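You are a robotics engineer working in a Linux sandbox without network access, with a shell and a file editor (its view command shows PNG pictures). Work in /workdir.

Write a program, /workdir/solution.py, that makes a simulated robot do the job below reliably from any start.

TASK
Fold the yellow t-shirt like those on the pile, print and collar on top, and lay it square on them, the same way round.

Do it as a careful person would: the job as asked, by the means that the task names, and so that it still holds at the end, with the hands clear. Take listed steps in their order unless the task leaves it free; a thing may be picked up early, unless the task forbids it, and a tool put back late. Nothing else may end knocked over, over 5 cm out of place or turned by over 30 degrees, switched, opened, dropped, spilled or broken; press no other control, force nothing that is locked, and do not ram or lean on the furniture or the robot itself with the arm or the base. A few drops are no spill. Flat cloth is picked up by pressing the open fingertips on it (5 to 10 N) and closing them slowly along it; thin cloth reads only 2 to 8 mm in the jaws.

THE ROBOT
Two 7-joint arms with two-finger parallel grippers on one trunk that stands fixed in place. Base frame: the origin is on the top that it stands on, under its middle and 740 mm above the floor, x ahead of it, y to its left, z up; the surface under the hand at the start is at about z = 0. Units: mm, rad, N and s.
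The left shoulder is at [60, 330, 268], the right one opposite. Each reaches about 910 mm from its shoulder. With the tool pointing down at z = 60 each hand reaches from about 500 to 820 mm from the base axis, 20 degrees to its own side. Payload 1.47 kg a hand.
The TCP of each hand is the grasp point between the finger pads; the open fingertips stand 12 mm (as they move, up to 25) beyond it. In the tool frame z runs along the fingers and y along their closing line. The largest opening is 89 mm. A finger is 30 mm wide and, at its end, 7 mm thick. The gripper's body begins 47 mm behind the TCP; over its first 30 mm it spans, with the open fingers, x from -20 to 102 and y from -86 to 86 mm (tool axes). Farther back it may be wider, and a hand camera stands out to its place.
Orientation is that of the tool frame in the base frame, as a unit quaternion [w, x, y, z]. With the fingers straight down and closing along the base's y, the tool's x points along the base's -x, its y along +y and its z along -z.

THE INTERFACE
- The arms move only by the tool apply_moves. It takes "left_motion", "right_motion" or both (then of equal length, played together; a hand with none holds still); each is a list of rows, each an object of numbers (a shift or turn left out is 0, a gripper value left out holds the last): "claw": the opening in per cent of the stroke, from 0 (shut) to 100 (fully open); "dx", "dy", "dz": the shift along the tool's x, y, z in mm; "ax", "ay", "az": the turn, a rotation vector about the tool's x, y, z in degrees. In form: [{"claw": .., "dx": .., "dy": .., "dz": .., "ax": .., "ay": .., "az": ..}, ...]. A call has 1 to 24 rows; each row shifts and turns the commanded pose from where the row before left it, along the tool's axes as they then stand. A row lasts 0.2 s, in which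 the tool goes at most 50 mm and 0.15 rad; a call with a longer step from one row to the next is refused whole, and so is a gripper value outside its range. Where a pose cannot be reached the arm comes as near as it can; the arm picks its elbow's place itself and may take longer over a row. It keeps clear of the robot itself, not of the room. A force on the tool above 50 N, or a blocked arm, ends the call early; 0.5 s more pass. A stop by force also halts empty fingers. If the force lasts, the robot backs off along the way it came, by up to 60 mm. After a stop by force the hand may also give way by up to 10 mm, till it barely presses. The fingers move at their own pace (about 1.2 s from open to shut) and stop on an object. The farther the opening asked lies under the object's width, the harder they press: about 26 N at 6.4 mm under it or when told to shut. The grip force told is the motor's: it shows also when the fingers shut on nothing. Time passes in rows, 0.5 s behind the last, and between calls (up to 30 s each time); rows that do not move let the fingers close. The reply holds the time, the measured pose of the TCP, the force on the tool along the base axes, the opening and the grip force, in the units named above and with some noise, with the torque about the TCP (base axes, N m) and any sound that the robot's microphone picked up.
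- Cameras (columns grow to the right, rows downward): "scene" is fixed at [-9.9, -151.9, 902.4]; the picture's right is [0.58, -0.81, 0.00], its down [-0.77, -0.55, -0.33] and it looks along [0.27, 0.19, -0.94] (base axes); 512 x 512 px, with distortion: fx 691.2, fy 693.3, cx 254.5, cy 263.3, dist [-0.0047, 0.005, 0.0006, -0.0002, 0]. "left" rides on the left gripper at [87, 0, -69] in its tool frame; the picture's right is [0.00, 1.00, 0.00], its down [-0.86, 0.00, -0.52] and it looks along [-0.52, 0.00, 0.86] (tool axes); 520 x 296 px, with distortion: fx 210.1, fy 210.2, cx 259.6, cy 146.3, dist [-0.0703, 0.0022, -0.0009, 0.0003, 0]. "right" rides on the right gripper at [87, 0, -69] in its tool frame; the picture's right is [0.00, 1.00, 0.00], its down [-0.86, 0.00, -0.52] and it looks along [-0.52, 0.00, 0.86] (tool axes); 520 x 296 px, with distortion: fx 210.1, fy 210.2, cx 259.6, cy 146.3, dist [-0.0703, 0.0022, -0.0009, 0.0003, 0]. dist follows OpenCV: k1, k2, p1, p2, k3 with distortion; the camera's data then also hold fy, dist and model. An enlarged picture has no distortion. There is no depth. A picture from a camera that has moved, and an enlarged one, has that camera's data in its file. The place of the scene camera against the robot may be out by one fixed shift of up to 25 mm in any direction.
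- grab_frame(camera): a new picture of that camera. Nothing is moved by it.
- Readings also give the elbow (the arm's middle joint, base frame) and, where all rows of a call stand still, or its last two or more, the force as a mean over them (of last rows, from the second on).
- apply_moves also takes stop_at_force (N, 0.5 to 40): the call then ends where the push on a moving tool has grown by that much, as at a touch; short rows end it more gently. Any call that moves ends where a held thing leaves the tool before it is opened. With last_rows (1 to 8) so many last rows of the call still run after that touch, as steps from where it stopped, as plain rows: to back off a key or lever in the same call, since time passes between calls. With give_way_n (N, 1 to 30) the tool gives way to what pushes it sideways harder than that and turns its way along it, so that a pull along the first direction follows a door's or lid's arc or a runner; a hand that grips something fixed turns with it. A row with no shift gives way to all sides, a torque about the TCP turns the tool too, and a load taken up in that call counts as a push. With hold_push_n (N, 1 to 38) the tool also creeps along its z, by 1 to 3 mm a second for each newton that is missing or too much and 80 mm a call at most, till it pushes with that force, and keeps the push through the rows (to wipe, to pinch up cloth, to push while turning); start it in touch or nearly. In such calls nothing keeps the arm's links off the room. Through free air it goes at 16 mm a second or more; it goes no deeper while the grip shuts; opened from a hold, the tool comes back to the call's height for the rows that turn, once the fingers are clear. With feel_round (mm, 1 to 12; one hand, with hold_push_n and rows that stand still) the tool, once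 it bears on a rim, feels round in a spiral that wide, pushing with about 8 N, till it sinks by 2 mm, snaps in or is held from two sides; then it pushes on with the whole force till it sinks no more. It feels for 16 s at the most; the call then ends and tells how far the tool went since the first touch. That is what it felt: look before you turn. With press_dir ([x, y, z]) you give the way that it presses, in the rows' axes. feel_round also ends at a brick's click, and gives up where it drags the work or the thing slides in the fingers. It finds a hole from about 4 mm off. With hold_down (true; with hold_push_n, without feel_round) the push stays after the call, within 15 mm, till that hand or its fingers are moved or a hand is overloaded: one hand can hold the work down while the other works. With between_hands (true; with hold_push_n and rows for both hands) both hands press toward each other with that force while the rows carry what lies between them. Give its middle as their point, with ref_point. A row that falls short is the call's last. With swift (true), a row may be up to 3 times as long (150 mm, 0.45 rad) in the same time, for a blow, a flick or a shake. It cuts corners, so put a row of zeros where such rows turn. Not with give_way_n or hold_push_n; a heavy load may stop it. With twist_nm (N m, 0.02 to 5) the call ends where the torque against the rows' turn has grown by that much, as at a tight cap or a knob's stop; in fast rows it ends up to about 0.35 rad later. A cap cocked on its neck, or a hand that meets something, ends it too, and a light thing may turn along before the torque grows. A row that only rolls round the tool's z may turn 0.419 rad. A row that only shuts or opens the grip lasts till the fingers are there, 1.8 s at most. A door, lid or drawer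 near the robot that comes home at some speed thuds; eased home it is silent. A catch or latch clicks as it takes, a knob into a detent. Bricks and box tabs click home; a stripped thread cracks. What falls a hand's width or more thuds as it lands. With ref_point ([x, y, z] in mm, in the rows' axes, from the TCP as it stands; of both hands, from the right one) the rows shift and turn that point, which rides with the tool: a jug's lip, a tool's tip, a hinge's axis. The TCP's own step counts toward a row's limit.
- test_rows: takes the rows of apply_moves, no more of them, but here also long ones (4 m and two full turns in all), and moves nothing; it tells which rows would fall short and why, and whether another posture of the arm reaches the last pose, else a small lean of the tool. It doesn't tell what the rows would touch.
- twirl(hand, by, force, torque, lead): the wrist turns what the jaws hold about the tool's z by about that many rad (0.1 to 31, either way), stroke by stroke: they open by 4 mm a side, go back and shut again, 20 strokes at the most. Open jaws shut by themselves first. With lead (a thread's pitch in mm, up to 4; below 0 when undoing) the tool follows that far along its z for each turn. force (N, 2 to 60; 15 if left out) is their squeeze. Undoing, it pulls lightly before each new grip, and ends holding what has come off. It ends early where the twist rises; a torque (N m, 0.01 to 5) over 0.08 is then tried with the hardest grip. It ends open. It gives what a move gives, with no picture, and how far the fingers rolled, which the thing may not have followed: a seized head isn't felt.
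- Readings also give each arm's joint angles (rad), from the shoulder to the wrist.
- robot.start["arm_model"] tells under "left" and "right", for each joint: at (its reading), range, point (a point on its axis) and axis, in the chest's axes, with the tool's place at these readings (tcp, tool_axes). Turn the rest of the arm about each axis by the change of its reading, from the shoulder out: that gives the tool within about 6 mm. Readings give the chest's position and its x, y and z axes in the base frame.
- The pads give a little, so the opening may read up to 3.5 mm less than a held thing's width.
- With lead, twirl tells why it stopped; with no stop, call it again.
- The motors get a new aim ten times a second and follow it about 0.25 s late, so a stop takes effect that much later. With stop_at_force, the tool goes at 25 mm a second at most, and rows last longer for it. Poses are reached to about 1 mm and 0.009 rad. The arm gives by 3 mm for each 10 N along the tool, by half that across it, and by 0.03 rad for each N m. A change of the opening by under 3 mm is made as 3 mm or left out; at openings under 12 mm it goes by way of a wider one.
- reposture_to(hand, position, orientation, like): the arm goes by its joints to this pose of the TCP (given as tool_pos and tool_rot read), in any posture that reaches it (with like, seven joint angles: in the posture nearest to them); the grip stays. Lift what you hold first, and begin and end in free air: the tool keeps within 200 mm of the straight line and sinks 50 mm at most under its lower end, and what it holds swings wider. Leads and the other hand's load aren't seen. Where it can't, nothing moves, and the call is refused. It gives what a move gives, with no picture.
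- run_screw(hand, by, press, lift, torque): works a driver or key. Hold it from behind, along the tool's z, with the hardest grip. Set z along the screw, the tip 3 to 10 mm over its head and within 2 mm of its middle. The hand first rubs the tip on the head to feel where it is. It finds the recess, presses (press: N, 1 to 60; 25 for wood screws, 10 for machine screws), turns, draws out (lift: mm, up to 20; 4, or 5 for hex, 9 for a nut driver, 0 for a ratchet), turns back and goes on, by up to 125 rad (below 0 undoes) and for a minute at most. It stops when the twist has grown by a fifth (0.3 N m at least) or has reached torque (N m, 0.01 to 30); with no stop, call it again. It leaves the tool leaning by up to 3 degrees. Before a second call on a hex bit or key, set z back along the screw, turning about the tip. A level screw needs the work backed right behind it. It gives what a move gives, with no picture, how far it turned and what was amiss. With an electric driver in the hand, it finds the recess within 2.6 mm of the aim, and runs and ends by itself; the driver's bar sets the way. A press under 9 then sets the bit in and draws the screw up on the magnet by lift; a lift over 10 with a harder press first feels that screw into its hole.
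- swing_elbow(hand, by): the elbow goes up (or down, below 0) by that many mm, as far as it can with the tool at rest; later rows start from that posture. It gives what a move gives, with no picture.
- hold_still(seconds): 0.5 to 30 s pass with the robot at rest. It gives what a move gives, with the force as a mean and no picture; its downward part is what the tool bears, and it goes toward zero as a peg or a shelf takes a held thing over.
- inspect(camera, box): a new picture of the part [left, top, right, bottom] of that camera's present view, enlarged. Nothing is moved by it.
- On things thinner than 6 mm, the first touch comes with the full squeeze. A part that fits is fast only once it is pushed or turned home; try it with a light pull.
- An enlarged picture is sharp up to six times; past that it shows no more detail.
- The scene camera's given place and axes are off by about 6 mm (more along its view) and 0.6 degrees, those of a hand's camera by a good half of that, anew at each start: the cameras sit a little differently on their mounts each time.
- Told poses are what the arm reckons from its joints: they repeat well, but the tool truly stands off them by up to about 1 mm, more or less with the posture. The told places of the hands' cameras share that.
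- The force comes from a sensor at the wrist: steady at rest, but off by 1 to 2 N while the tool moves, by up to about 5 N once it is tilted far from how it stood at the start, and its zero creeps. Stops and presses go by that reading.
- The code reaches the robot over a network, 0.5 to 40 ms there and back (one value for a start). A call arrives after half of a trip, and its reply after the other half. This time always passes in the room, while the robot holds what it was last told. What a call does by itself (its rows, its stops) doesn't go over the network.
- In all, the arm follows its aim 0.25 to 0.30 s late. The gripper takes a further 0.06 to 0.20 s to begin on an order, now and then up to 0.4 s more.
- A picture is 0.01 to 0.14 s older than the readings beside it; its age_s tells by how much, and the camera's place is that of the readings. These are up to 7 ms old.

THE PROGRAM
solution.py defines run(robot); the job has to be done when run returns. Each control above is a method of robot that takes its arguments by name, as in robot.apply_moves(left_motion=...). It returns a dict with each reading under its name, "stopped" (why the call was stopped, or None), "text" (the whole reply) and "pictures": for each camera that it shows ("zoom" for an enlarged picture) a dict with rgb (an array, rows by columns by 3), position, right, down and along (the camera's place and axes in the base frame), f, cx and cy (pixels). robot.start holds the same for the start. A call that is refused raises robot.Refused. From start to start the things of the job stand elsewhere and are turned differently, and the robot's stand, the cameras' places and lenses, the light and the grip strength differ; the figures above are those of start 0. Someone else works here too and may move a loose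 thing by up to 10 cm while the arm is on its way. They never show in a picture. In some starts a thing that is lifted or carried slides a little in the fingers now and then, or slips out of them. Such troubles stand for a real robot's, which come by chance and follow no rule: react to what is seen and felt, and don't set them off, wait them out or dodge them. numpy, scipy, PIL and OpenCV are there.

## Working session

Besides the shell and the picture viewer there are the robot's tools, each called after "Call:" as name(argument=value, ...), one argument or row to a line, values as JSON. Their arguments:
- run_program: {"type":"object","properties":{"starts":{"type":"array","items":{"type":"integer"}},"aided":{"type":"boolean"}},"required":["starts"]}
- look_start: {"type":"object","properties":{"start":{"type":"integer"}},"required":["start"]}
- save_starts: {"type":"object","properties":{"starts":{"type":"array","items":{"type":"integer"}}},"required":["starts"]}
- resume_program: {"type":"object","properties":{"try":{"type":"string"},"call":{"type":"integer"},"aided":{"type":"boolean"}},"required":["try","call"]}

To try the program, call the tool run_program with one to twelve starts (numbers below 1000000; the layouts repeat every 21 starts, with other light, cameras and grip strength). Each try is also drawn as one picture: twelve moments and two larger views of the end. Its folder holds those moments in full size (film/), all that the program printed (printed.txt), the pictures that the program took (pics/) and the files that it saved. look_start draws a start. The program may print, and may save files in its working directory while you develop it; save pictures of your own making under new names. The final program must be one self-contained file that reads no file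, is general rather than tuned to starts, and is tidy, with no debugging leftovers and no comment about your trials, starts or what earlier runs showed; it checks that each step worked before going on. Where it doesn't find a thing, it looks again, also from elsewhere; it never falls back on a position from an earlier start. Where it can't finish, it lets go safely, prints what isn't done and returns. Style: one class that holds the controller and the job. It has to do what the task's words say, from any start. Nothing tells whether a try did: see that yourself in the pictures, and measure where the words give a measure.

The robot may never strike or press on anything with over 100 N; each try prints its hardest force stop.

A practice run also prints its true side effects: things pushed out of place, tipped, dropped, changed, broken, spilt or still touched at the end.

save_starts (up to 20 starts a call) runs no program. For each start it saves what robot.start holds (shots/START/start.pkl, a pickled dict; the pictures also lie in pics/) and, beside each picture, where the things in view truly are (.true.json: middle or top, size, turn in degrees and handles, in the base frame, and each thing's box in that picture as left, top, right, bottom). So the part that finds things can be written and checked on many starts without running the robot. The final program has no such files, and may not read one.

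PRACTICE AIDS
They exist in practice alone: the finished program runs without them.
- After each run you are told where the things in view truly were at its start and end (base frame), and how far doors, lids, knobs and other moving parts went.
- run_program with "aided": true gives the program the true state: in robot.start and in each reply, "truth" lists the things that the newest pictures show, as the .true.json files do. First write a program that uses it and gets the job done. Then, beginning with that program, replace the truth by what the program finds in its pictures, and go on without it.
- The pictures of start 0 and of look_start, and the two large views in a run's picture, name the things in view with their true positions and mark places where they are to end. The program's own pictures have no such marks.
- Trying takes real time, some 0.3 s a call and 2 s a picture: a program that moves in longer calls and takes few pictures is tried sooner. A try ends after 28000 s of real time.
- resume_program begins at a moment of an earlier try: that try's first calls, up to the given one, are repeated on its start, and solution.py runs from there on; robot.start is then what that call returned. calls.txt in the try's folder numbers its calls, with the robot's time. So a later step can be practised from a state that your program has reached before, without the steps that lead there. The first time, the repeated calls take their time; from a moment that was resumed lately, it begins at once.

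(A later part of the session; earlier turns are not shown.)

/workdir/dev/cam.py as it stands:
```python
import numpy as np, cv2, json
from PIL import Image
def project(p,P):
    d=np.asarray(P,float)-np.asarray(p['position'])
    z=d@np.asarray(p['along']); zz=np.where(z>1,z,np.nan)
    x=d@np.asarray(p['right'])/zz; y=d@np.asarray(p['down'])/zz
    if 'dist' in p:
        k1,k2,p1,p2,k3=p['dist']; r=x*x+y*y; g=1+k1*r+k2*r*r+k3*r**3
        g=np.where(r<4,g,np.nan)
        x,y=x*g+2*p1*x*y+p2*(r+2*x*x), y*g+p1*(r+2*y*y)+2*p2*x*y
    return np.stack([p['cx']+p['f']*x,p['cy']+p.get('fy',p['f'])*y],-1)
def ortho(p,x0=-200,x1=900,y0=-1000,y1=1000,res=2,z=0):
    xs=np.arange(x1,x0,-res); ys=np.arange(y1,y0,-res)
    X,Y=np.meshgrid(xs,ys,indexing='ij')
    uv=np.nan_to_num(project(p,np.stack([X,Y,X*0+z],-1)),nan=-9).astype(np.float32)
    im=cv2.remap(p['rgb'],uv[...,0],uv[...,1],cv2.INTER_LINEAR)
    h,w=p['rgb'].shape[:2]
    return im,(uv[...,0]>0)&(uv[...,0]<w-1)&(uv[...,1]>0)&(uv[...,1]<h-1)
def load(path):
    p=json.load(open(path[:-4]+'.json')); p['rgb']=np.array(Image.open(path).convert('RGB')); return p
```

```bash
cd /workdir; cat src/3_plan.py src/4_move.py
```

```text
    # ------------------------------------------------------------------ kinematics

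    @staticmethod
    def chain(hand, joints):
        """The place and the axes of each link, and the TCP."""
        axes, place = np.eye(3), SHOULDER[hand] + np.zeros(joints.shape[:-1] + (3,))
        places, turns = [], []
        for index, link in enumerate(LINKS):
            axes = axes @ spin(2 - index % 2, joints[..., index])
            places.append(place)
            turns.append(axes)
            place = place + axes @ link
        return places, turns, place

    def balls(self, hand, joints):
        places, turns, _ = self.chain(hand, joints)
        return np.stack([places[link] + turns[link] @ np.array(centre, float)
                         for link, *centre, _ in BALLS], axis=-2).astype(np.float32)

    @staticmethod
    def upright_posture(hand, pose):
        """Joint angles with the elbow straight up, and how far the wrist falls short."""
        tcp, axes = tool_frame(pose)
        along = axes[..., 2]
        hub = tcp - LINKS[6, 2] * along - SHOULDER[hand]
        upper, fore = length(LINKS[2]), length(LINKS[3])
        upper_kink, fore_kink = np.arctan2(LINKS[2:4, 0], LINKS[2:4, 2])
        forearm, wrist = hub * [1, 1, 0], hub
        for _ in range(5):
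            before = wrist
            wrist = hub + LINKS[5, 0] * direction(forearm - along * np.sum(forearm * along, -1)[..., None])
            span = length(wrist)
            swing = np.arctan2(wrist[..., 1], wrist[..., 0])
            bend = np.arccos(np.clip((span ** 2 - upper ** 2 - fore ** 2) / (2 * upper * fore), -1, 1))
            rise = np.arccos(np.clip((upper ** 2 + span ** 2 - fore ** 2) / (2 * upper * span), -1, 1))
            shoulder = np.arctan2(length(wrist[..., :2]), wrist[..., 2]) - rise - upper_kink
            elbow = bend + upper_kink - fore_kink
            frame = spin(2, swing) @ spin(1, shoulder + elbow)
            forearm = frame[..., 2]
        rest = np.swapaxes(frame, -1, -2) @ axes @ FLANGE
        twist = swing - np.radians(pose[..., 3])
        twist = twist + wrap(np.arctan2(rest[..., 2, 1], -rest[..., 2, 0]) - twist, 2 * np.pi)
        joints = np.stack([swing, shoulder, 0 * swing, elbow, np.arctan2(rest[..., 1, 2], rest[..., 0, 2]),
                           np.arccos(np.clip(rest[..., 2, 2], -1, 1)), twist], axis=-1)
        return joints, np.maximum(span - upper - fore, 0) + length(wrist - before)

    def track(self, hand, joints, poses):
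        """The joint angles through which the arm's own controller follows poses."""
        states = []
        for tcp, axes in zip(*tool_frame(poses)):
            for _ in range(2):
                places, turns, now = self.chain(hand, joints)
                miss = axes @ FLANGE @ turns[6].T
                miss = np.r_[(tcp - now) / 300, (miss - miss.T)[[2, 0, 1], [1, 2, 0]] / 2]
                pins = np.array([turn[:, 2 - index % 2] for index, turn in enumerate(turns)])
                rates = np.hstack([np.cross(pins, now - places) / 300, pins])
                step = rates @ np.linalg.solve(rates.T @ rates + 1e-4 * np.eye(6), miss)
                joints = joints + np.clip(step, -0.3, 0.3)
            states.append(joints)
        return np.array(states)

    # -------------------------------------------------------------------- planning

    def strain(self, joints, balls, short, pile):
        """Zero well inside all limits, about one at a joint's end or at a touch."""
        x, y, z = np.moveaxis(balls, -1, 0)
        gaps = [x - min(REAR_LIMIT, self.far - TABLE_DEPTH), FRONT_LIMIT - x, z + 8,
                y - self.ends[0] + SIDE_ROOM, self.ends[1] + SIDE_ROOM - y]
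        for *place, radius, height in COLUMNS:
            aside = np.maximum(np.hypot(x - place[0], y - place[1]) - radius, 0)
            gaps.append(np.hypot(aside, np.maximum(z - height, 0)))
            gaps[-1][..., :2] = 1e3
        if pile is not None:
            gaps.append(np.hypot(pile_distance(pile, balls[..., :2]), np.maximum(z - pile.top, 0)) + 8)
        room = excess(1 - (np.min(gaps, axis=0) - RADII) / 25).max(-1)
        own = self.clash(balls[..., WRIST:, :], RADII[WRIST:], balls[..., :2, :], RADII[:2] - 20)
        ends = excess(np.maximum(JOINT_LOW - joints, joints - JOINT_HIGH) / 0.25).sum(-1)
        return room + own + ends + excess(short / 6)

    @staticmethod
    def clash(balls, radii, others, other_radii):
        squares = (np.sum(balls ** 2, -1)[..., None] + np.sum(others ** 2, -1)[..., None, :]
                   - 2 * balls @ np.swapaxes(others, -1, -2))
        gaps = np.sqrt(np.maximum(squares, 0)) - radii[:, None] - other_radii
        return excess(1 - gaps.min(axis=(-1, -2)) / 30)

    def options(self, hand, route, pile):
        """All orientations at each point of a route, with their costs and the arm's balls."""
        poses, costs = [], []
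        for way in route:
            outward = heading(way.tip - SHOULDER[hand])
            yaws = outward + wrap(way.jaws - outward, 15) + YAWS
            angles = np.stack(np.meshgrid(yaws, PITCHES, ROLLS, indexing="ij"), axis=-1)
            pose = np.concatenate([np.broadcast_to(way.tip, angles.shape), angles], axis=-1)
            cost = 12 * way.firm * np.cos(np.radians(angles[..., 0] - way.jaws)) ** 2
            cost += 3 * way.bias * length(tool_frame(pose)[1][..., :2, 2] - way.lean) ** 2
            if way.firm >= 1:
                cost += 1e3 * (angles[..., 2] != 0) + 3 * excess((abs(angles[..., 1]) - 24) / 12)
            poses.append(pose)
            costs.append(cost)
        poses = np.array(poses)
        joints, short = self.upright_posture(hand, poses)
        balls = self.balls(hand, joints)
        return poses, np.array(costs) + 10 * self.strain(joints, balls, short, pile), balls

    @staticmethod
    def cheapest(poses, costs):
        """The cheapest sequence of orientations: its cost and its indices."""
        def turning(step, axis):
            before, after = (np.moveaxis(poses[k, ..., 3 + axis], axis, 0)[:, 0, 0] for k in (step - 1, step))
            way = length(poses[step, 0, 0, 0, :3] - poses[step - 1, 0, 0, 0, :3])
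            return (after[:, None] - before) ** 2 * (0.02, 0.05, 0.05)[axis] / (way + 30)

        totals = [costs[0]]
        for step in range(1, len(poses)):
            total = totals[-1]
            for axis in range(3):
                total = (np.moveaxis(total, axis, -1)[..., None, :] + turning(step, axis)).min(-1)
                total = np.moveaxis(total, -1, axis)
            totals.append(total + costs[step])
        picks = [np.unravel_index(totals[-1].argmin(), totals[-1].shape)]
        for step in range(len(poses) - 1, 0, -1):
            total = totals[step - 1] + sum(np.ix_(*[turning(step, axis)[picks[0][axis]] for axis in range(3)]))
            picks.insert(0, np.unravel_index(total.argmin(), total.shape))
        return totals[-1].min(), (np.arange(len(poses)), *np.transpose(picks))

    @staticmethod
    def subdivide(paths, pace):
        """Cuts paths of equal length into steps that one row can make."""
        poses = np.array(list(paths.values()))
        parts = [poses[:, :1]]
        for start, end in zip(np.moveaxis(poses[:, :-1], 1, 0), np.moveaxis(poses[:, 1:], 1, 0)):
            change = end - start
            turn = np.hypot(abs(change[:, 3]) + abs(change[:, 5]) * 0.9, change[:, 4]).max()
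            turn = max(turn, np.hypot(change[:, 3], abs(change[:, 4]) + abs(change[:, 5])).max())
            count = int(max(length(change[:, :3]).max() / pace, turn / 8.0, 0.01) + 0.999)
            parts.append(start[:, None] + change[:, None] * np.arange(1, count + 1)[:, None] / count)
        return dict(zip(paths, np.concatenate(parts, axis=1)))

    def plan(self, stages, pile):
        """Chooses the orientations for stages, each a list of points {hand: Way}.

        An arm that has no part in them is taken to rest.
        """
        points, cuts = [], []
        for stage in stages:
            for point in stage:
                last = points[-1] if points else point
                count = int(max(length(point[hand].tip - last[hand].tip) for hand in point) / 125) + 1
                points += [{hand: way._replace(tip=last[hand].tip + (way.tip - last[hand].tip) * step / count,
                                               firm=min(way.firm, last[hand].firm))
                            for hand, way in point.items()} for step in range(1, count)] + [point]
            cuts.append(len(points))
        hands = list(points[0])
        options = {hand: self.options(hand, [point[hand] for point in points], pile) for hand in hands}
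        taken = {hand: self.balls(hand, self.upright_posture(hand, self.rest_pose(hand))[0])[None]
                 for hand in HANDS}
        paths, cost = {}, {}
        for hand in hands * len(hands):
            poses, costs, balls = options[hand]
            costs = costs.copy()
            if OTHER[hand] in paths or len(hands) == 1:
                others = np.broadcast_to(taken[OTHER[hand]], (len(poses), len(BALLS), 3))
                for here, mine, other in zip(costs, balls, others):
                    likely = here < here.min() + 15
                    here[~likely] += 100
                    here[likely] += 10 * self.clash(mine[likely], RADII, other, RADII)
            cost[hand], picks = self.cheapest(poses, costs)
            paths[hand], taken[hand] = poses[picks], balls[picks]
        strain = 0.0
        for hand, poses in self.subdivide(paths, 50).items():
            joints, short = self.upright_posture(hand, poses)
            taken[hand] = self.balls(hand, joints)
            strain = np.maximum(strain, self.strain(joints, taken[hand], short, pile))
        strain = np.maximum(strain, self.clash(taken["left"], RADII, taken["right"], RADII)).max()
        parts = [{hand: path[start:end] for hand, path in paths.items()} for start, end in zip([0] + cuts, cuts)]
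        return Plan(sum(cost.values()) + 10 * strain, strain, parts)

    def best_plan(self, choices, pile):
        """The first easy plan among the choices, else the cheapest bearable one."""
        plans = []
        for stages in choices:
            plans.append(self.plan(stages, pile))
            if plans[-1].strain < 0.2 and plans[-1].cost < 10:
                break
        plans = [plan for plan in plans if plan.strain < BEARABLE]
        if not plans:
            raise Mishap("the arms cannot reach")
        return min(plans, key=lambda plan: plan.cost).paths

    @staticmethod
    def rest_pose(hand):
        return np.array([400.0, 440.0 * SIDE[hand], 260.0, 0.0, 0.0, 0.0])

    @staticmethod
    def pair(centre, z, line, span, jaws=(90, 90), firm=0.1, lean=(0.0, 0.0), bias=1.0):
        """Both hands on a level line, which heads from the right one to the left one."""
        return {hand: Way(above(centre + SIDE[hand] * span / 2 * unit(line), z), line + turn, firm, lean, bias)
                for hand, turn in zip(HANDS, jaws)}

    @staticmethod
    def approach(spots, z=0.0):
        """The two points of a pinch: a hover and the spots {hand: (place, closing line)}."""
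        middle = np.mean([place for place, _ in spots.values()], axis=0)
        hover = {hand: Way(above(place + direction(place - middle) * max(125 - length(place - middle), 0), z + 110),
                           jaws, 0.3) for hand, (place, jaws) in spots.items()}
        return [hover, {hand: Way(above(place, z), jaws, 1.0) for hand, (place, jaws) in spots.items()}]

    # ---------------------------------------------------------------------- moving

    def measured(self, hand, yaw_near=0.0):
        w, *vector = self.now[hand + "_tool_rot"]
        turn = Rotation.from_quat([*vector, w])
        yaw, pitch, roll = turn.as_euler("ZYX", degrees=True)
        tip = np.array(self.now[hand + "_tool_pos"]) + turn.apply([0, 0, FINGER])
        return np.array([*tip, yaw_near + wrap(yaw - yaw_near), pitch, wrap(roll - 180)])

    def joints(self, hand):
        return np.array(self.now[hand + "_joint angles"]) * SENSE[hand]

    def command(self, name, **arguments):
        try:
            self.now = getattr(self.robot, name)(**arguments)
        except self.robot.Refused as refusal:
            raise Mishap(f"{name} was refused: {refusal}") from refusal

    def play(self, paths, **options):
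        """One call of rows, from each path's first pose to its last."""
        motions = {}
        for hand, poses in paths.items():
            tcp, axes = tool_frame(poses)
            back = np.swapaxes(axes[:-1], -1, -2)
            shifts = (back @ np.diff(tcp, axis=0)[..., None])[..., 0]
            turns = Rotation.from_matrix(back @ axes[1:]).as_rotvec(degrees=True)
            motions[hand + "_motion"] = [dict(zip(("dx", "dy", "dz", "ax", "ay", "az"), row))
                                         for row in np.hstack([shifts, turns]).tolist()]
        self.command("apply_moves", **motions, **options)
        missed = False
        for hand, poses in paths.items():
            reached = self.measured(hand, poses[-1, 3])
            off = length(reached[:3] - poses[-1, :3]) > 8
            self.aim[hand] = reached if off or self.now["stopped"] else poses[-1]
            missed |= off
        if (self.now["stopped"] or missed) and "stop_at_force" not in options:
            raise Mishap(self.now["stopped"] or "a hand fell short")

    def easy_rows(self, paths):
        """How many of the poses the arms can follow before an elbow drifts too far, and whose."""
        joints = {hand: self.track(hand, self.joints(hand), paths[hand]) if hand in paths
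                  else self.joints(hand)[None] for hand in HANDS}
        balls = {hand: self.balls(hand, joints[hand]) for hand in HANDS}
        count, bent = len(next(iter(paths.values()))), None
        for hand, poses in paths.items():
            def trouble(state, short):
                mine = self.balls(hand, state)
                return self.strain(state, mine, short, None) + self.clash(mine, RADII, balls[OTHER[hand]], RADII)

            upright, short = self.upright_posture(hand, poses)
            worse = trouble(joints[hand], short) > trouble(upright, short) + 0.3
            worse |= abs(joints[hand][:, 2]) > 1.2
            if worse[:count].any():
                count, bent = int(worse.argmax()), hand
        return count, bent

    def glide(self, paths, pace=45.0, **options):
        """Moves the hands together through poses, raising an elbow again where it has drifted."""
        for hand, path in paths.items():
            self.aim[hand] = self.aim[hand] + [0, 0, 0, 360 * round((path[0][3] - self.aim[hand][3]) / 360), 0, 0]
        paths = self.subdivide({hand: np.vstack([self.aim[hand], path]) for hand, path in paths.items()}, pace)
        done, raised = 0, set()
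        while done < len(next(iter(paths.values()))) - 1:
            count, bent = self.easy_rows({hand: path[done + 1:done + 25] for hand, path in paths.items()})
            if bent in raised:
                count = max(count, 1)
            if count:
                self.play({hand: path[done:done + count + 1] for hand, path in paths.items()}, **options)
                if self.now["stopped"]:
                    return
                done, raised = done + count, set()
            if bent:
                self.command("swing_elbow", hand=bent, by=300.0)
                raised.add(bent)

    def set_claws(self, hands, claw):
        hands = [hand for hand in hands if abs(self.now[hand + "_opening"] - 0.889 * claw) > 4]
        if hands:
            self.command("apply_moves", **{hand + "_motion": [{"claw": float(claw)}] for hand in hands})

    def travel(self, hand, pose):
        """Takes an empty hand to a pose, with the elbow straight up."""
        if length(self.aim[hand][:3] - pose[:3]) < 2 and length(wrap(self.aim[hand][3:] - pose[3:])) < 2:
            return
        goal = self.upright_posture(hand, pose)[0]
        rest = self.rest_pose(hand)
        way = self.balls(hand, np.linspace(self.joints(hand), goal, 12))
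        strain = self.strain((JOINT_LOW + JOINT_HIGH) / 2, way, 0, self.pile)
        if strain.max() > max(strain[0], strain[-1]) + 0.3 and not np.allclose(pose, rest):
            self.travel(hand, rest)
        tcp, axes = tool_frame(pose)
        *vector, w = Rotation.from_matrix(axes).as_quat().tolist()
        self.command("reposture_to", hand=hand, position=tcp.tolist(), orientation=[w, *vector],
                     like=(goal * SENSE[hand]).tolist())
        self.aim[hand] = self.measured(hand, pose[3])
        if self.now["stopped"]:
            raise Mishap(self.now["stopped"])

    def rest(self, hands=HANDS):
        for hand in sorted(hands, key=lambda hand: -SIDE[hand] * self.aim[hand][1]):
            self.travel(hand, self.rest_pose(hand))

    def hover(self, paths, claw):
        """Takes the hands to the first poses of their paths; a hand without one rests."""
        order = sorted(paths, key=lambda hand: length(self.aim[hand][:3] - self.rest_pose(hand)[:3]) < 10)
        self.rest([OTHER[order[0]]])
        for hand in order:
            self.travel(hand, paths[hand][0])
        self.set_claws(paths, claw)

    def pinch(self, paths, claw=45):
        """Presses the open fingertips on the cloth at the paths' ends and shuts them."""
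        self.hover(paths, claw)
        self.glide({hand: path[-1] + np.outer([45, 9 + 15 * abs(np.sin(np.radians(path[-1, 4])))], np.eye(6)[2])
                    for hand, path in paths.items()})
        rows = [{"claw": float(claw)}] * 2 + [{"claw": 0.0}]
        self.command("apply_moves", **{hand + "_motion": rows for hand in paths}, hold_push_n=7.0)
        for hand in paths:
            self.aim[hand] = self.measured(hand, self.aim[hand][3])
        self.holding = set(paths)
        if any(self.now[hand + "_opening"] < 0.8 for hand in paths):
            self.release()
            raise Mishap("the fingers missed the cloth")

    def release(self, away=(0.0, 0.0), claw=40):
        """Opens the fingers and draws them up and off the cloth."""
        hands, self.holding = sorted(self.holding), set()
        self.command("apply_moves", **{hand + "_motion": [{"claw": float(claw)}] * 3 for hand in hands})
        self.glide({hand: self.aim[hand] + np.array([[*away, 35, 0, 0, 0], [*away, 100, 0, 0, 0]]) for hand in hands})

    def recover(self):
        """Sets down whatever the hands still hold, over the free part of the table."""
        if not self.holding:
            return
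        tips = np.array([self.aim[hand][:3] for hand in self.holding])
        try:
            if tips[:, 2].min() > 120:
                shift = np.r_[self.work_centre() - tips[:, :2].mean(0), 0, 0, 0, 0]
                drop = np.eye(6)[2] * (tips[:, 2].min() - 60)
                self.glide({hand: self.aim[hand] + np.array([shift, shift - drop]) for hand in self.holding})
        except Mishap:
            pass
        self.release()
```

```bash
cd /workdir; cat src/5_see.py
```

```text
    # ---------------------------------------------------------------------- seeing

    @staticmethod
    def project(picture, points):
        offset = points - np.array(picture["position"])
        depth = np.maximum(offset @ picture["along"], 1.0)
        x, y = offset @ picture["right"] / depth, offset @ picture["down"] / depth
        if "dist" in picture:
            square = np.minimum(x * x + y * y, 3.0)
            gain = 1 + picture["dist"][0] * square + picture["dist"][1] * square ** 2
            x, y = x * gain, y * gain
        return np.stack([picture["cx"] + picture["f"] * x, picture["cy"] + picture.get("fy", picture["f"]) * y], -1)

    def colours(self, picture, z):
        """Masks on the table's grid, for things at height z: yellow cloth, blue print, table."""
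        pixels = self.project(picture, np.dstack([self.cells, np.full(GRID, z)])).astype(np.float32)
        flat = cv2.remap(cv2.GaussianBlur(picture["rgb"], (0, 0), 0.8), pixels, None, cv2.INTER_LINEAR)
        red, green, blue = np.moveaxis(flat.astype(np.float32), -1, 0)
        yellow = (green > 1.7 * blue) & (red > 0.95 * green) & (red < 1.7 * green) & (red > 40)
        printed = (blue > 1.25 * green) & (red > 0.72 * green) & (blue > 45)
        table = (green > 1.22 * red) & (blue > 1.1 * red) & (blue < 1.35 * green) & (green > 35)
        x, y = np.moveaxis(self.cells, -1, 0)
        inside = (x < self.far + 20) & (y > self.ends[0] - 20) & (y < self.ends[1] + 20)
        return yellow & inside, ndimage.binary_opening(printed & inside), table

    @staticmethod
    def blobs(mask, least):
        """The connected parts of a mask with at least that area, the largest first."""
        labels, _ = ndimage.label(mask)
        areas = np.bincount(labels.ravel())[1:] * CELL ** 2
        return [labels == index + 1 for index in np.argsort(-areas) if areas[index] >= least]

    @staticmethod
    def solid(yellow, printed):
        mask = ndimage.binary_closing(yellow | printed, iterations=2)
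        return ndimage.binary_opening(ndimage.binary_fill_holes(mask), iterations=1)

    def snap(self, hand):
        return self.robot.inspect(camera=hand, box=[90, 0, 430, 296])["pictures"]["zoom"]

    def look(self, centre, height=590.0):
        """Brings a hand's camera over a place. Returns the hand and its picture."""
        choices = []
        for hand in HANDS:
            poses = np.array([[0, 0, 0, yaw, pitch, 0] for yaw in YAWS[::2] for pitch in (-24, -12)], float)
            poses[:, :3] = above(centre, height) - tool_frame(poses)[1] @ [87, 0, -69 - FINGER]
            joints, short = self.upright_posture(hand, poses)
            balls = self.balls(hand, joints)
            other = self.balls(OTHER[hand], self.upright_posture(OTHER[hand], self.rest_pose(OTHER[hand]))[0])
            costs = 10 * (self.strain(joints, balls, short, self.pile) + self.clash(balls, RADII, other, RADII))
            costs += abs(poses[:, 3]) / 100 + (poses[:, 4] + 24) / 12 - SIDE[hand] * centre[1] / 2000
            choices.append((costs.min(), hand, poses[costs.argmin()]))
        _, hand, pose = min(choices, key=lambda choice: choice[0])
        self.hover({hand: [pose]}, 100)
        return hand, self.snap(hand)

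    def survey(self):
        """Measures the table with both cameras. Returns where prints and yellow things lie."""
        for hand in sorted(HANDS, key=lambda hand: -SIDE[hand] * self.aim[hand][1]):
            self.travel(hand, np.array([450.0, 220.0 * SIDE[hand], 460.0, 0.0, -20.0, 0.0]))
        self.set_claws(HANDS, 0)
        pictures = [self.robot.grab_frame(camera=hand)["pictures"][hand] for hand in HANDS]
        table = np.logical_or(*[self.colours(picture, 0.0)[2] for picture in pictures])
        table = self.cells[self.blobs(ndimage.binary_opening(table, iterations=3), 0)[0]]
        self.ends = tuple(np.percentile(table[:, 1], [0.1, 99.9]))
        self.far = np.median([table[abs(table[:, 1] - y) < 20, 0].max() for y in np.arange(-300, 301, 50)])
        prints, things = [], []
        for picture in pictures:
            yellow, printed, _ = self.colours(picture, 45.0)
            prints += [self.cells[blob] for blob in self.blobs(ndimage.binary_closing(printed, iterations=4), 1200)]
            things += [self.cells[blob] for blob in self.blobs(self.solid(yellow, printed), 9000)]
        return [[points.mean(0) for points in sorted(found, key=len, reverse=True)] for found in (prints, things)]

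    def print_centre(self, picture, z, near):
        """The middle of the print that lies nearest to a place."""
        printed = ndimage.binary_closing(self.colours(picture, z)[1], iterations=3)
        centres = [self.cells[blob].mean(0) for blob in self.blobs(ndimage.binary_fill_holes(printed), 4000)]
        return min(centres, key=lambda centre: length(centre - near), default=None)

    def fit_pile(self, picture, top, near):
        """The folded shirt whose print lies nearest to a place, or None."""
        mark = self.print_centre(picture, top, near)
        if mark is None:
            return None
        mask = self.solid(*self.colours(picture, top)[:2]) & (length(self.cells - mark) < 230)
        cores = [self.cells[blob] for blob in self.blobs(ndimage.binary_opening(mask, iterations=8), 20000)]
        if not cores:
            return None
        core = min(cores, key=lambda points: length(points - mark).min())
        centre, size, angle = cv2.minAreaRect(core.astype(np.float32))
        collar = max(angle + np.arange(0, 360, 90), key=lambda turn: unit(turn) @ (centre - mark))
        lie = Lie(np.array(centre), unit(collar))
        points = local(lie, self.cells[mask])
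        points = points[(abs(points) < abs(local(lie, core)).max(0) + 14).all(1)]
        low, high = np.percentile(points, [0.1, 99.9], axis=0)
        if len(points) * CELL ** 2 < 0.82 * np.prod(high - low) or not 150 < min(size) < max(size) < 290:
            return None
        return Pile(placed(lie, *(low + high) / 2), wrap(collar), *(high - low + CELL), top)

    def measure_pile(self, near, top=None):
        """Looks at the pile from straight above; without a top, also from aside for its height."""
        for _ in range(3):
            hand, picture = self.look(near, 450.0)
            if top is None:
                self.glide({hand: [self.aim[hand] + [40, -110 * SIDE[hand], 0, 0, 0, 0]]})
                top = self.triangulate(picture, self.snap(hand), near)
            pile = self.fit_pile(picture, top, near) if top is not None else None
            if pile is None or length(pile.centre - near) < 70:
                return pile
            near = pile.centre
        return pile

    def triangulate(self, first, second, near):
        """The height of a print that two pictures show."""
        z = 50.0
        marks = [self.print_centre(picture, z, near) for picture in (first, second)]
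        if marks[0] is None or marks[1] is None:
            return None
        slopes = [(np.array(picture["position"][:2]) - mark) / (picture["position"][2] - z)
                  for picture, mark in zip((first, second), marks)]
        apart = slopes[0] - slopes[1]
        z += (marks[1] - marks[0]) @ apart / (apart @ apart)
        return z if 5 < z < 200 else None

    def find_pile(self):
        """Finds the pile and the shirt anywhere on the table."""
        for _ in range(2):
            prints, things = self.survey()
            for near in prints[:3] + things[:3]:
                pile = self.measure_pile(near)
                if pile is not None:
                    self.pile = pile
                    self.spot = next((thing for thing in things if pile_distance(pile, thing) > 60), self.spot)
                    return
        raise Mishap("the pile is not in sight")

    def check_pile(self):
        pile = self.measure_pile(self.pile.centre, self.pile.top)
        if pile is None:
            self.find_pile()
        else:
            self.pile = pile

    def cloth_in(self, picture):
        """The loose shirt in a picture, or None."""
        yellow, printed, _ = self.colours(picture, 5.0)
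        eye = np.array(picture["position"])
        corners = pile_corners(self.pile, 12)
        corners = np.vstack([corners, eye[:2] + (corners - eye[:2]) * (eye[2] - 5) / (eye[2] - self.pile.top)])
        hidden = np.zeros(GRID, np.uint8)
        cv2.fillConvexPoly(hidden, cv2.convexHull(((corners - ORIGIN) / CELL)[:, ::-1].astype(np.int32)), 1)
        found = self.blobs(self.solid(yellow, printed) & (hidden == 0), 12000)
        if not found:
            return None
        contours, _ = cv2.findContours(found[0].astype(np.uint8), cv2.RETR_EXTERNAL, cv2.CHAIN_APPROX_NONE)
        outline = ORIGIN + CELL * max(contours, key=len)[:, 0, ::-1]
        return Cloth(self.cells[found[0]], outline, np.sum(printed & found[0]) * CELL ** 2)

    def see_shirt(self):
        """Looks at the shirt from above, searching for it if need be."""
        for attempt in range(4):
            over = np.clip(self.spot + [60, 0], [380, -520], [450, 520])
            cloth = self.cloth_in(self.look(over)[1])
            if cloth is None:
                self.find_pile()
                continue
            self.spot = (cloth.outline.min(0) + cloth.outline.max(0)) / 2
            if abs(self.spot[1] - over[1]) < 130 or attempt == 3:
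                return cloth
        raise Mishap("the shirt is not in sight")

    # ---------------------------------------------------------------------- shapes

    def nip(self, cloth, tip, reach=36.0):
        """Where to pinch a corner of the cloth, and the closing line across it."""
        points = cloth.points[cloth.points[:, 0] < self.far - 8]
        distances = length(points - tip)
        place = points[distances < distances.min() + reach].mean(0)
        inward = points[distances < distances.min() + 2 * reach].mean(0) - place
        return place, heading(inward) + 90

    @staticmethod
    def far_ends(cloth):
        """The two points of the outline that lie farthest apart, the left one first."""
        hull = cv2.convexHull(cloth.outline.astype(np.float32))[:, 0].astype(float)
        distances = length(hull[:, None] - hull)
        return sorted(hull[list(np.unravel_index(distances.argmax(), distances.shape))], key=lambda end: -end[1])

    @staticmethod
    def find_hem(cloth):
        """The hem's right and left corner, seen toward the collar, if the hem lies free."""
        corners = cv2.approxPolyDP(cloth.outline.astype(np.float32), 5.0, True)[:, 0].astype(float)
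        best, least = None, 0.16
        for right, left in product(corners, repeat=2):
            width = length(left - right)
            if not 0.85 < width / SHIRT_WIDTH < 1.08:
                continue
            lie = Lie((left + right) / 2, -across(direction(left - right)))
            along, aside = local(lie, cloth.points).T
            inside = (along > -12) & (along < 150) & (abs(aside) < width / 2 + 8 + 0.2 * along)
            stray = np.sum((along < 150) & ~inside) / 150
            unfilled = [max(1 - np.sum(inside & (along < depth)) * CELL ** 2 / (depth * width), 0)
                        for depth in (40, 150)]
            misfit = 3 * stray * CELL ** 2 / width + 0.5 * unfilled[0] + unfilled[1]
            if misfit < least:
                best, least = lie, misfit
        if best is None:
            return None
        points = local(best, cloth.outline)
        return [cloth.outline[(points @ [-1, side]).argmax()] for side in (-1, 1)]

    @staticmethod
    def edges(lie, cloth, start, end):
        """The right and the left edge of the cloth between two distances from the hem."""
        along, aside = local(lie, cloth.points).T
        band = aside[(along >= start) & (along < end)]
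        return np.array([band.min(), band.max()]) if len(band) else np.zeros(2)

    @staticmethod
    def top_edge(lie, cloth, asides):
        along, aside = local(lie, cloth.points).T
        return np.array([along[abs(aside - at) < 3].max(initial=0) for at in asides])

    def spread_lie(self, cloth, hem):
        """The middle line of a shirt that lies spread from hem to collar, else None."""
        lie = Lie(np.mean(hem, axis=0), -across(direction(hem[1] - hem[0])))
        sides = np.array([self.edges(lie, cloth, start, start + 20) for start in range(20, 200, 20)])
        slope, offset = np.polyfit(np.arange(30, 200, 20), sides.mean(1), 1)
        guess = offset + slope * 300
        top = self.top_edge(lie, cloth, guess + np.arange(-150, 151, 3))
        lopsided = [np.std(top[at:at + 35] - top[at:at - 35:-1]) for at in range(35, 66)]
        neck = guess + 3 * (np.argmin(lopsided) - 15)
        origin = placed(lie, 0, offset)
        lie = Lie(origin, direction(placed(lie, SHIRT_LENGTH, (2 * neck + guess) / 3) - origin))
        top = self.top_edge(lie, cloth, [-115, -55, 55, 115]) / SHIRT_LENGTH
        halves = np.array([self.edges(lie, cloth, start, start + 20) for start in range(20, 340, 20)]) * [-1, 1]
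        if (top > [0.87, 0.95, 0.95, 0.87]).all() and top.max() < 1.06 and halves.min() > 0.41 * SHIRT_WIDTH:
            return lie
        return None
```

```bash
cd /workdir; cat src/6_job.py; cat dev/offline.py
```

```text
    # ------------------------------------------------------------ room on the table

    def pile_side(self, pile=None):
        return 1 if (pile or self.pile).centre[1] > 0 else -1

    def room(self, pile):
        """How far the free part of the table reaches toward the pile's side."""
        return np.min(self.pile_side(pile) * pile_corners(pile)[:, 1]) - 30

    def middle_line(self):
        return min(360.0, self.far - 185)

    def room_needed(self):
        return np.interp(self.middle_line(), [275, 350], [190, 135])

    def work_centre(self):
        collar = min(self.room(self.pile), self.room_needed() + 30)
        return np.array([self.middle_line(), self.pile_side() * (collar - SHIRT_LENGTH / 2)])

    # ------------------------------------------------------------------- spreading

    def trail(self, cloth, tip):
        """Lifts the shirt by one corner and draws it out, so that its lowest corner trails."""
        place, jaws = self.nip(cloth, tip)
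        middle = np.array([min(390.0, self.far - 130), self.work_centre()[1] - 30 * self.pile_side()])
        choices = []
        for hand in sorted(HANDS, key=lambda hand: length(SHOULDER[hand][:2] - place - [0, 0])):
            for way in (-SIDE[hand], SIDE[hand]):
                start = middle - [0, 250 * way]
                course = [(place, 130), ((place + start) / 2, 400), (start, 540), (start + [0, 170 * way], 350),
                          (start + [0, 370 * way], 150), (start + [0, 530 * way], 25)]
                choices.append([self.approach({hand: (place, jaws)}),
                                [{hand: Way(above(*point), bias=0.4)} for point in course]])
        grasp, draw = self.best_plan(choices, self.pile)
        self.pinch(grasp, 50)
        self.glide(draw)
        end = self.aim[next(iter(draw))][:2]
        self.release()
        self.spot = middle
        return end

    def stretch(self, most):
        """Draws the hands apart until the cloth between them is taut. Returns how far each went."""
        before = {hand: self.aim[hand].copy() for hand in HANDS}
        outward = direction((before["left"] - before["right"]) * [1, 1, 0, 0, 0, 0])
        self.glide({hand: [before[hand] + SIDE[hand] * most * outward] for hand in HANDS}, 10, stop_at_force=2.5)
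        return length((self.aim["left"] - self.aim["right"])[:2]) / 2 - length((before["left"] - before["right"])[:2]) / 2

    def spread(self, cloth, tips):
        """Lifts the shirt by two corners, pulls it taut and lays it down away from the robot."""
        spots = dict(zip(HANDS, sorted((self.nip(cloth, tip) for tip in tips), key=lambda spot: -spot[0][1])))
        apart = spots["left"][0] - spots["right"][0]
        centre, line, span = spots["right"][0] + apart / 2, heading(apart), length(apart)
        jaws = [spots[hand][1] - line for hand in HANDS]
        end = min(self.far - 45, 490.0)
        y = self.work_centre()[1] - 30 * self.pile_side()
        wide = max(span, 460.0)

        def both(x, z, width):
            return self.pair(np.array([x, y]), z, 90, width, jaws, 0.02, bias=0.4)

        grasp, lift, taut, lay = self.best_plan([[
            self.approach(spots),
            [self.pair(centre, 120, line, span - 10, jaws), both(end - 160, 380, span - 10)],
            [both(end - 160, 380, wide)],
            [both(end - 280, 350, wide), both(end - 280, 290, wide), both(end - 110, 140, wide), both(end, 22, wide)],
        ]], self.pile)
        self.pinch(grasp)
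        self.glide(lift)
        self.stretch(max(490 - span, 30) / 2)
        slack = (wide - (self.aim["left"][1] - self.aim["right"][1])) / 2 + 3
        self.glide({hand: np.vstack([taut[hand], lay[hand]]) - SIDE[hand] * slack * np.eye(6)[1] for hand in HANDS}, 38)
        held = [self.aim[hand][:2] for hand in HANDS]
        self.release((10, 0))
        self.spot = np.array([end - 150, y])
        return held

    def lay_out(self, cloth, hem, face_up):
        """Lifts the shirt by the hem's corners and lays it print down, the collar toward the pile."""
        body = -across(direction(hem[1] - hem[0]))
        inward = across(body)
        places = [hem[0] + 18 * (body + inward), hem[1] + 18 * (body - inward)]
        places = [np.minimum(place, [self.far - 15, np.inf]) for place in places]
        centre, span = np.mean(places, axis=0), length(places[1] - places[0]) + 2
        goal = Lie(self.work_centre(), np.array([0.0, self.pile_side()]))
        choices = []
        for order in (1, -1):
            line = 90 + wrap(heading(order * inward) - 90)
            if abs(line - 90) > 115:
                continue
            last = 90 + wrap(heading(order * across(goal.axis)) + 180 * face_up - 90)
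            jaws = (-45, 45) if order == 1 else (45, -45)
            jaws = (-jaws[0], -jaws[1])
            spots = {hand: (place, line + turn) for hand, place, turn in zip(HANDS, places[::-order], jaws)}
            crest = np.array([self.middle_line() + 20, 0.0])
            lift = [self.pair(centre + 40 * body, 120, line, span, jaws),
                    self.pair((centre + 100 * body + crest) / 2, 340, line, span, jaws, 0.05),
                    self.pair(crest, 440, (line + last) / 2, span, jaws, 0.05),
                    self.pair(placed(goal, SHIRT_LENGTH / 2 - 70, 0), 440, last, span, jaws, 0.05)]
            lay = [self.pair(placed(goal, SHIRT_LENGTH / 2 - back, 0), z, last, span, jaws)
                   for back, z in ((0, 420), (20, 380), (210, 225), (340, 90))]
            lay.append(self.pair(placed(goal, 20 - SHIRT_LENGTH / 2, 0), 16, last, span, jaws, 0.3, 0.2 * goal.axis))
            choices.append((abs(line - last) + abs(line - 90), [self.approach(spots), lift, lay]))
        choices = [stages for _, stages in sorted(choices, key=lambda choice: choice[0])]
        grasp, lift, lay = self.best_plan(choices, self.pile)
        self.pinch(grasp)
        self.glide(lift)
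        self.glide(lay, 36)
        self.release(-8 * goal.axis)
        self.spot = goal.origin

    def upper_corners(self, cloth, held):
        raise NotImplementedError

    def flatten(self):
        """Works on the shirt until it lies spread and print down. Returns the cloth and its lie."""
        trails, spreads, held = 0, 0, []
        for _ in range(22):
            cloth = self.see_shirt()
            hem = self.find_hem(cloth)
            ends = self.far_ends(cloth)
            try:
                if hem:
                    lie = self.spread_lie(cloth, hem)
                    if lie and cloth.print_area < 1500 and self.lies_ready(lie):
                        return cloth, lie
                    self.lay_out(cloth, hem, cloth.print_area > 1500 if lie else not 100 < cloth.print_area < 1500)
                    trails, spreads, held = 0, 0, []
                elif 0 < spreads < 3 and len(held) == 2:
                    held = self.spread(cloth, self.upper_corners(cloth, held))
                    spreads += 1
                elif trails >= 2 and length(ends[0] - ends[1]) > 440:
                    held = self.spread(cloth, ends)
                    trails, spreads = 0, 1
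                else:
                    origin = held[0] if len(held) == 1 else cloth.points.mean(0)
                    held = [self.trail(cloth, cloth.outline[length(cloth.outline - origin).argmax()])]
                    trails, spreads = trails + 1, 0
            except Mishap as mishap:
                self.note(mishap)
                self.recover()
        raise Mishap("the shirt would not lie flat")

    def lies_ready(self, lie):
        middle = placed(lie, SHIRT_LENGTH / 2, 0)
        return lie.axis[1] * self.pile_side() > 0.96 and (abs(middle - self.work_centre()) < [35, 60]).all()

    def note(self, *words):
        pass

    # --------------------------------------------------------------------- folding

    def fold_side(self, cloth, lie, side, crease):
        """Turns one side with its sleeve over onto the back, with the crease that far off the middle."""
        points = local(lie, cloth.outline[cloth.outline[:, 0] < self.far - 4]) * [1, side]
        corner = points[(points @ [-1, 1]).argmax()]
        sleeve = points[(points @ [0.5, 0.87]).argmax()]
        picks = [corner + [19, -18], local(lie, self.nip(cloth, placed(lie, *sleeve * [1, side]), 34)[0]) * [1, side]]
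        picks.sort(key=lambda pick: -placed(lie, *pick)[1])
        inward = -side * across(lie.axis)
        starts = {hand: placed(lie, *pick * [1, side]) for hand, pick in zip(HANDS, picks)}
        ways = {hand: max(2 * (pick[1] - crease) - SIDE_BEND, 60) for hand, pick in zip(HANDS, picks)}
        arc = [{hand: Way(above(starts[hand] + share * ways[hand] * inward, rise * ways[hand] + z),
                          heading(inward), 0.5, -lean * inward, 3.0) for hand in HANDS}
               for share, rise, z, lean in ((0.12, 0.28, 5, 0.1), (0.5, 0.46, 12, 0.2), (0.87, 0.22, 16, 0.3),
                                            (1, 0, 22, 0.3))]
        spots = {hand: (starts[hand], heading(inward)) for hand in HANDS}
        grasp, turn = self.best_plan([[self.approach(spots), arc]], self.pile)
        self.pinch(grasp, 40)
        self.glide(turn, 25)
        self.release(8 * inward, 35)

    def fold_sides(self, cloth, lie):
        """Folds the spread shirt into a strip as wide as the pile. Returns the cloth and its lie."""
        half = self.pile.width / 2 - 5
        first = 1 if across(lie.axis)[0] > 0 else -1
        self.fold_side(cloth, lie, first, half)
        cloth = self.see_shirt()
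        self.fold_side(cloth, lie, -first, half)
        cloth = self.see_shirt()
        starts = np.arange(20, 380, 20)
        sides = np.array([self.edges(lie, cloth, start, start + 20) for start in starts])
        slope, offset = np.polyfit(starts + 10, sides.mean(1), 1)
        lie = Lie(placed(lie, 0, offset), direction(lie.axis + slope * across(lie.axis)))
        lie = Lie(placed(lie, np.percentile(local(lie, cloth.points)[:, 0], 1) - 3, 0), lie.axis)
        self.note("strip", np.diff(sides).ravel().round(), sides.mean(1).round())
        return cloth, lie

    def stacking(self, lie, picks, total, pile):
        """The stages that carry the strip by its shoulders and lay it, folded in half, on a pile."""
        target = pile_lie(pile)
        last = 90 + wrap(pile.collar, 180)
        order = 1 if abs(wrap(last - pile.collar - 90)) > 90 else -1
        line = 90 + wrap(heading(order * across(lie.axis)) - 90)
        line = line if abs(line - last) < 180 else line - 360 * np.sign(line - last)
        places = [placed(lie, *pick) for pick in picks[::-order]]
        centre, span = np.mean(places, axis=0), length(places[0] - places[1]) + 3
        hang = np.mean(picks, axis=0)[0]
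        collar = pile.length / 2 - 3
        hem = total - MIDDLE_BEND - 3 * collar
        finish = collar - (total - hang)
        jaws = (90, 90)
        start = placed(target, hem - 25, 0)
        crest = np.array([max(centre[0], start[0], 390.0), (centre[1] - 60 * lie.axis[1] + start[1]) / 2])
        lift = [self.pair(centre - 30 * lie.axis, 130, line, span, jaws),
                self.pair(centre - 80 * lie.axis, 340, line, span, jaws, 0.05),
                self.pair(crest, pile.top + hang + 35, (line + 3 * last) / 4, span, jaws, 0.05),
                self.pair(start, pile.top + hang + 25, last, span, jaws, 0.05)]
        lower = [self.pair(placed(target, hem - back, 0), pile.top + hang - drop, last, span, jaws)
                 for back, drop in ((25, -5), (110, 85), (205, 190))]
        over = [self.pair(placed(target, finish - back, 0), pile.top + z, last, span, jaws, 0.3, -lean * target.axis, 2)
                for back, z, lean in ((130, 165, 0.2), (50, 95, 0.4), (0, 36, 0.5))]
        spots = {hand: (place, line + turn) for hand, place, turn in zip(HANDS, places, jaws)}
        return [self.approach(spots), lift, lower + over]

    def stack(self, cloth, lie):
        sides = self.edges(lie, cloth, SHIRT_LENGTH - 75, SHIRT_LENGTH - 40) + [14, -14]
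        picks = np.stack([self.top_edge(lie, cloth, sides) - 15, sides], axis=1)
        picks[:, 0] = picks[:, 0].mean()
        total = local(lie, cloth.points)[:, 0].max()
        self.check_pile()
        if self.plan(self.stacking(lie, picks, total, self.pile), self.pile).strain > BEARABLE:
            self.bring_pile(cloth)
        grasp, lift, lay = self.best_plan([self.stacking(lie, picks, total, self.pile)], self.pile)
        self.pinch(grasp)
        self.glide(lift, 40)
        self.glide(lay, 28)
        self.release(22 * unit(self.pile.collar))

    # ------------------------------------------------------------ sliding the pile

    def shoving(self, pile, shift):
        """The stages for either hand, and the claw, to push the pile straight by a shift."""
        face = min(pile.collar + np.arange(0, 360, 90), key=lambda turn: unit(turn) @ shift)
        inward = -unit(face)
        depth, breadth = (pile.length, pile.width)[::1 if abs(wrap(face - pile.collar, 180)) < 45 else -1]
        offset = -depth / 2 * (across(inward) @ shift) / (inward @ shift)
        offset = np.clip(offset, 50 - breadth / 2, breadth / 2 - 50)
        claw = min(100.0, (breadth - 2 * abs(offset) - 40) / 0.889)
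        touch = pile.centre - (depth / 2 + np.interp(claw, [50, 100], [13, 9])) * inward + offset * across(inward)
        low = np.interp(claw, [50, 75, 100], [9, 5.5, -1])
        course = [(touch - 45 * inward, 120), (touch - 28 * inward, low), (touch, low), (touch + shift, low),
                  (touch + shift - 25 * inward, low), (touch + shift - 50 * inward, 130)]
        hands = sorted(HANDS, key=lambda hand: -SIDE[hand] * (touch + shift / 2)[1])
        ways = [[{hand: Way(above(*point), face + 90, 10.0, 0.4 * inward, 20.0)} for point in course] for hand in hands]
        return [[points[:2], points[2:4], points[4:]] for points in ways], claw

    def shove(self, pile, shift):
        choices, claw = self.shoving(pile, shift)
        reach, push, leave = self.best_plan(choices, None)
        self.hover(reach, claw)
        self.glide(reach, 30)
        self.glide(push, 18)
        self.glide(leave, 30)

    def slides_clear(self, pile, shift, cloth):
        for share in np.linspace(0.1, 1, 10):
            moved = pile._replace(centre=pile.centre + share * shift)
            if (pile_distance(moved, COLUMNS[:, :2]) - COLUMNS[:, 2]).min() < 10:
                return False
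            if share > 0.3 and pile_distance(moved, cloth.outline[::4]).min() < 15:
                return False
        return pile_corners(moved)[:, 0].max() < max(self.far - 5, pile_corners(pile)[:, 0].max())

    def bring_pile(self, cloth):
        """Slides the pile beside the work place, where both hands can lay the shirt on it."""
        pile, options = self.pile, []
        for face, slant, way in product(range(0, 360, 90), range(-30, 31, 5), range(40, 520, 20)):
            shift = way * unit(pile.collar + face + slant)
            moved = pile._replace(centre=pile.centre + shift)
            ideal = [min(360.0, self.far - 135), 320 * self.pile_side(moved)]
            if self.room(moved) >= self.room_needed() + 10 and length(moved.centre - ideal) < 170:
                options.append((length(moved.centre - ideal) / 50 + way / 300 + (slant / 25) ** 2, moved))
        tried = []
        for _, moved in sorted(options, key=lambda option: option[0]):
            shift = moved.centre - pile.centre
            if len(tried) > 7 or any(length(shift - other) < 25 for other in tried) \
                    or not self.slides_clear(pile, shift, cloth):
                continue
            tried.append(shift)
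            if self.can_stack(moved) and self.can_shove(pile, shift) and self.can_shove(moved, -shift):
                self.home = self.home or pile
                self.shove(pile, shift)
                self.pile = moved
                self.check_pile()
                return
        raise Mishap("there is no place for the pile within reach of both hands")

    def can_shove(self, pile, shift):
        return any(self.plan(stages, None).strain < BEARABLE for stages in self.shoving(pile, shift)[0])

    def can_stack(self, pile):
        side = self.pile_side(pile)
        lie = Lie(np.array([self.middle_line(), side * (self.room_needed() - SHIRT_LENGTH)]), np.array([0.0, side]))
        picks = np.array([[SHIRT_LENGTH - 32, -76], [SHIRT_LENGTH - 32, 76]])
        return self.plan(self.stacking(lie, picks, SHIRT_LENGTH, pile), pile).strain < BEARABLE - 0.2

    def return_pile(self):
        """Slides the pile, with the shirt on it, back to where it stood."""
        if self.home is None:
            return
        self.shove(self.pile, self.home.centre - self.pile.centre)
        self.pile = self.home

    # --------------------------------------------------------------------- the job

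    def run(self):
        self.find_pile()
        if self.room(self.pile) < self.room_needed():
            self.bring_pile(self.see_shirt())
        cloth, lie = self.flatten()
        cloth, lie = self.fold_sides(cloth, lie)
        self.stack(cloth, lie)
        self.look(self.pile.centre, 450.0)
        self.return_pile()
        self.look(self.pile.centre, 450.0)
        self.rest()


def run(robot):
    ShirtFolder(robot).run()
import sys,time; sys.path.insert(0,'/workdir/dev')
import job
from job import *
from cam import load
np.set_printoptions(precision=2,suppress=True,linewidth=170)
A=lambda *a:np.array(a,float)
LAY={0:(680,-900,600,265,-425,-96),1:(675,-620,880,204,-80,-104),2:(565,-510,990,221,534,91),3:(565,-715,780,318,348,111),4:(565,-790,685,351,310,89),5:(560,-800,700,326,253,120),6:(565,-480,1010,218,549,61),7:(565,-700,800,326,321,91),8:(665,-585,890,259,-148,-62),9:(565,-405,1100,290,692,75),10:(580,-900,590,277,111,79),11:(560,-700,800,364,349,76),12:(670,-790,700,287,-416,-79),13:(515,-450,1050,213,640,83),14:(530,-650,850,296,491,98),15:(462,-595,895,290,512,81),16:(565,-600,900,268,455,80),17:(565,-600,900,277,402,97),18:(565,-650,850,328,388,73),19:(462,-795,700,274,281,82),20:(562,-900,600,263,88,105)}
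class Off(ShirtFolder):
    def __init__(s,k=4):
        s.cells = ORIGIN + CELL * np.moveaxis(np.indices(GRID), 0, -1)
        f,a,b,x,y,t=LAY[k]; s.far=f; s.ends=(a,b); s.pile=Pile(A(x,y),wrap(t+90),229,189,62); s.home=None; s.holding=set(); s.aim={h:s.rest_pose(h) for h in HANDS}; s.log=[]
    def plan(s,st,pile):
        p=super().plan(st,pile); s.log.append((p,pile)); return p
    def pinch(s,*a): pass
    def hover(s,*a): pass
    def glide(s,p,*a,**k):
        for h in p: s.aim[h]=np.array(p[h][-1])
    def release(s,*a): pass
    def stretch(s,m): pass
    def check_pile(s): pass
    def report(s,tag,verbose=.45):
        from why import why
        out=f"{tag}:"+','.join(f"{p.cost:.0f}/{p.strain:.2f}" for p,_ in s.log)
        if s.log and min(p.strain for p,_ in s.log)>verbose:
            p,pile=min(s.log,key=lambda a:a[0].strain); p=p._replace(paths={h:np.vstack([q[h] for q in p.paths]) for h in p.paths[0]})
            out+='\n   '+why(s,p,pile,vars(job))+'\n  '
        s.log=[]; return out
    def shape(s,poly):
        m=np.zeros(GRID,np.uint8); cv2.fillPoly(m,[((np.array(poly)-ORIGIN)/CELL)[:,::-1].astype(np.int32)],1)
        c=cv2.findContours(m,cv2.RETR_EXTERNAL,cv2.CHAIN_APPROX_NONE)[0][0]
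        return Cloth(s.cells[m>0],ORIGIN+CELL*c[:,0,::-1],0)
    def tee(s,lie,half):
        return s.shape([placed(lie,t,a) for t,a in half]+[placed(lie,t,-a) for t,a in half[::-1]])
FLAT=[(0,159),(240,159),(250,190),(350,190),(385,135),(425,58),(418,10)]
STRIP=[(0,90),(405,90),(425,58),(418,10)]
SLEEVED=[(0,159),(240,159),(300,240),(320,230)]
def attempt(f,*a):
    try: return f(*a)
    except Mishap as m: print('MISHAP',m)
if __name__=='__main__':
  for k in map(int,sys.argv[1:]):
    t=time.time(); j=Off(k); o=[f'== {k}']; s=j.pile_side()
    hy={1:200,8:180}.get(k,j.pile.centre[1]-s*330); heap=j.shape([A(300,hy)+110*unit(a) for a in range(0,360,30)])
    if j.room(j.pile)<j.room_needed(): attempt(j.bring_pile,heap); o.append(j.report(f'bring {j.pile.centre.round()}'))
    s=j.pile_side(); w=j.work_centre(); o.append(f'work {w}')
    attempt(j.trail,heap,A(200,hy+40)); o.append(j.report('trail'))
    y=w[1]-30*s; x=min(390,j.far-130); long=j.shape([(x,y-260),(x+60,y),(x,y+250),(x-60,y)])
    for e in j.far_ends(long): attempt(j.trail,long,e); o.append(j.report('trail'))
    attempt(j.spread,long,j.far_ends(long)); o.append(j.report('spread'))
    end=min(j.far-45,490); c=j.tee(Lie(A(end-310,y),A(1,0)),SLEEVED)
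    for q in (1,-1): attempt(j.spread,c,[A(end-300,y+q*120),A(end,y-q*240)]); o.append(j.report('spread2'))
    for up in (True,False): attempt(j.lay_out,c,j.find_hem(c),up); o.append(j.report('lay'))
    lie=Lie(w-A(0,s*212),A(0,s)); c=j.tee(lie,FLAT); hem=j.find_hem(c); l2=j.spread_lie(c,hem)
    attempt(j.lay_out,c,hem,True); o.append(j.report('flip'))
    for q in (1,-1): attempt(j.fold_side,c,l2,q,89); o.append(j.report('fold'))
    attempt(j.stack,j.tee(lie,STRIP),lie); o.append(j.report(f'stack {j.pile.centre.round()}'))
    print(' '.join(o),f'{time.time()-t:.0f}s',flush=True)
```

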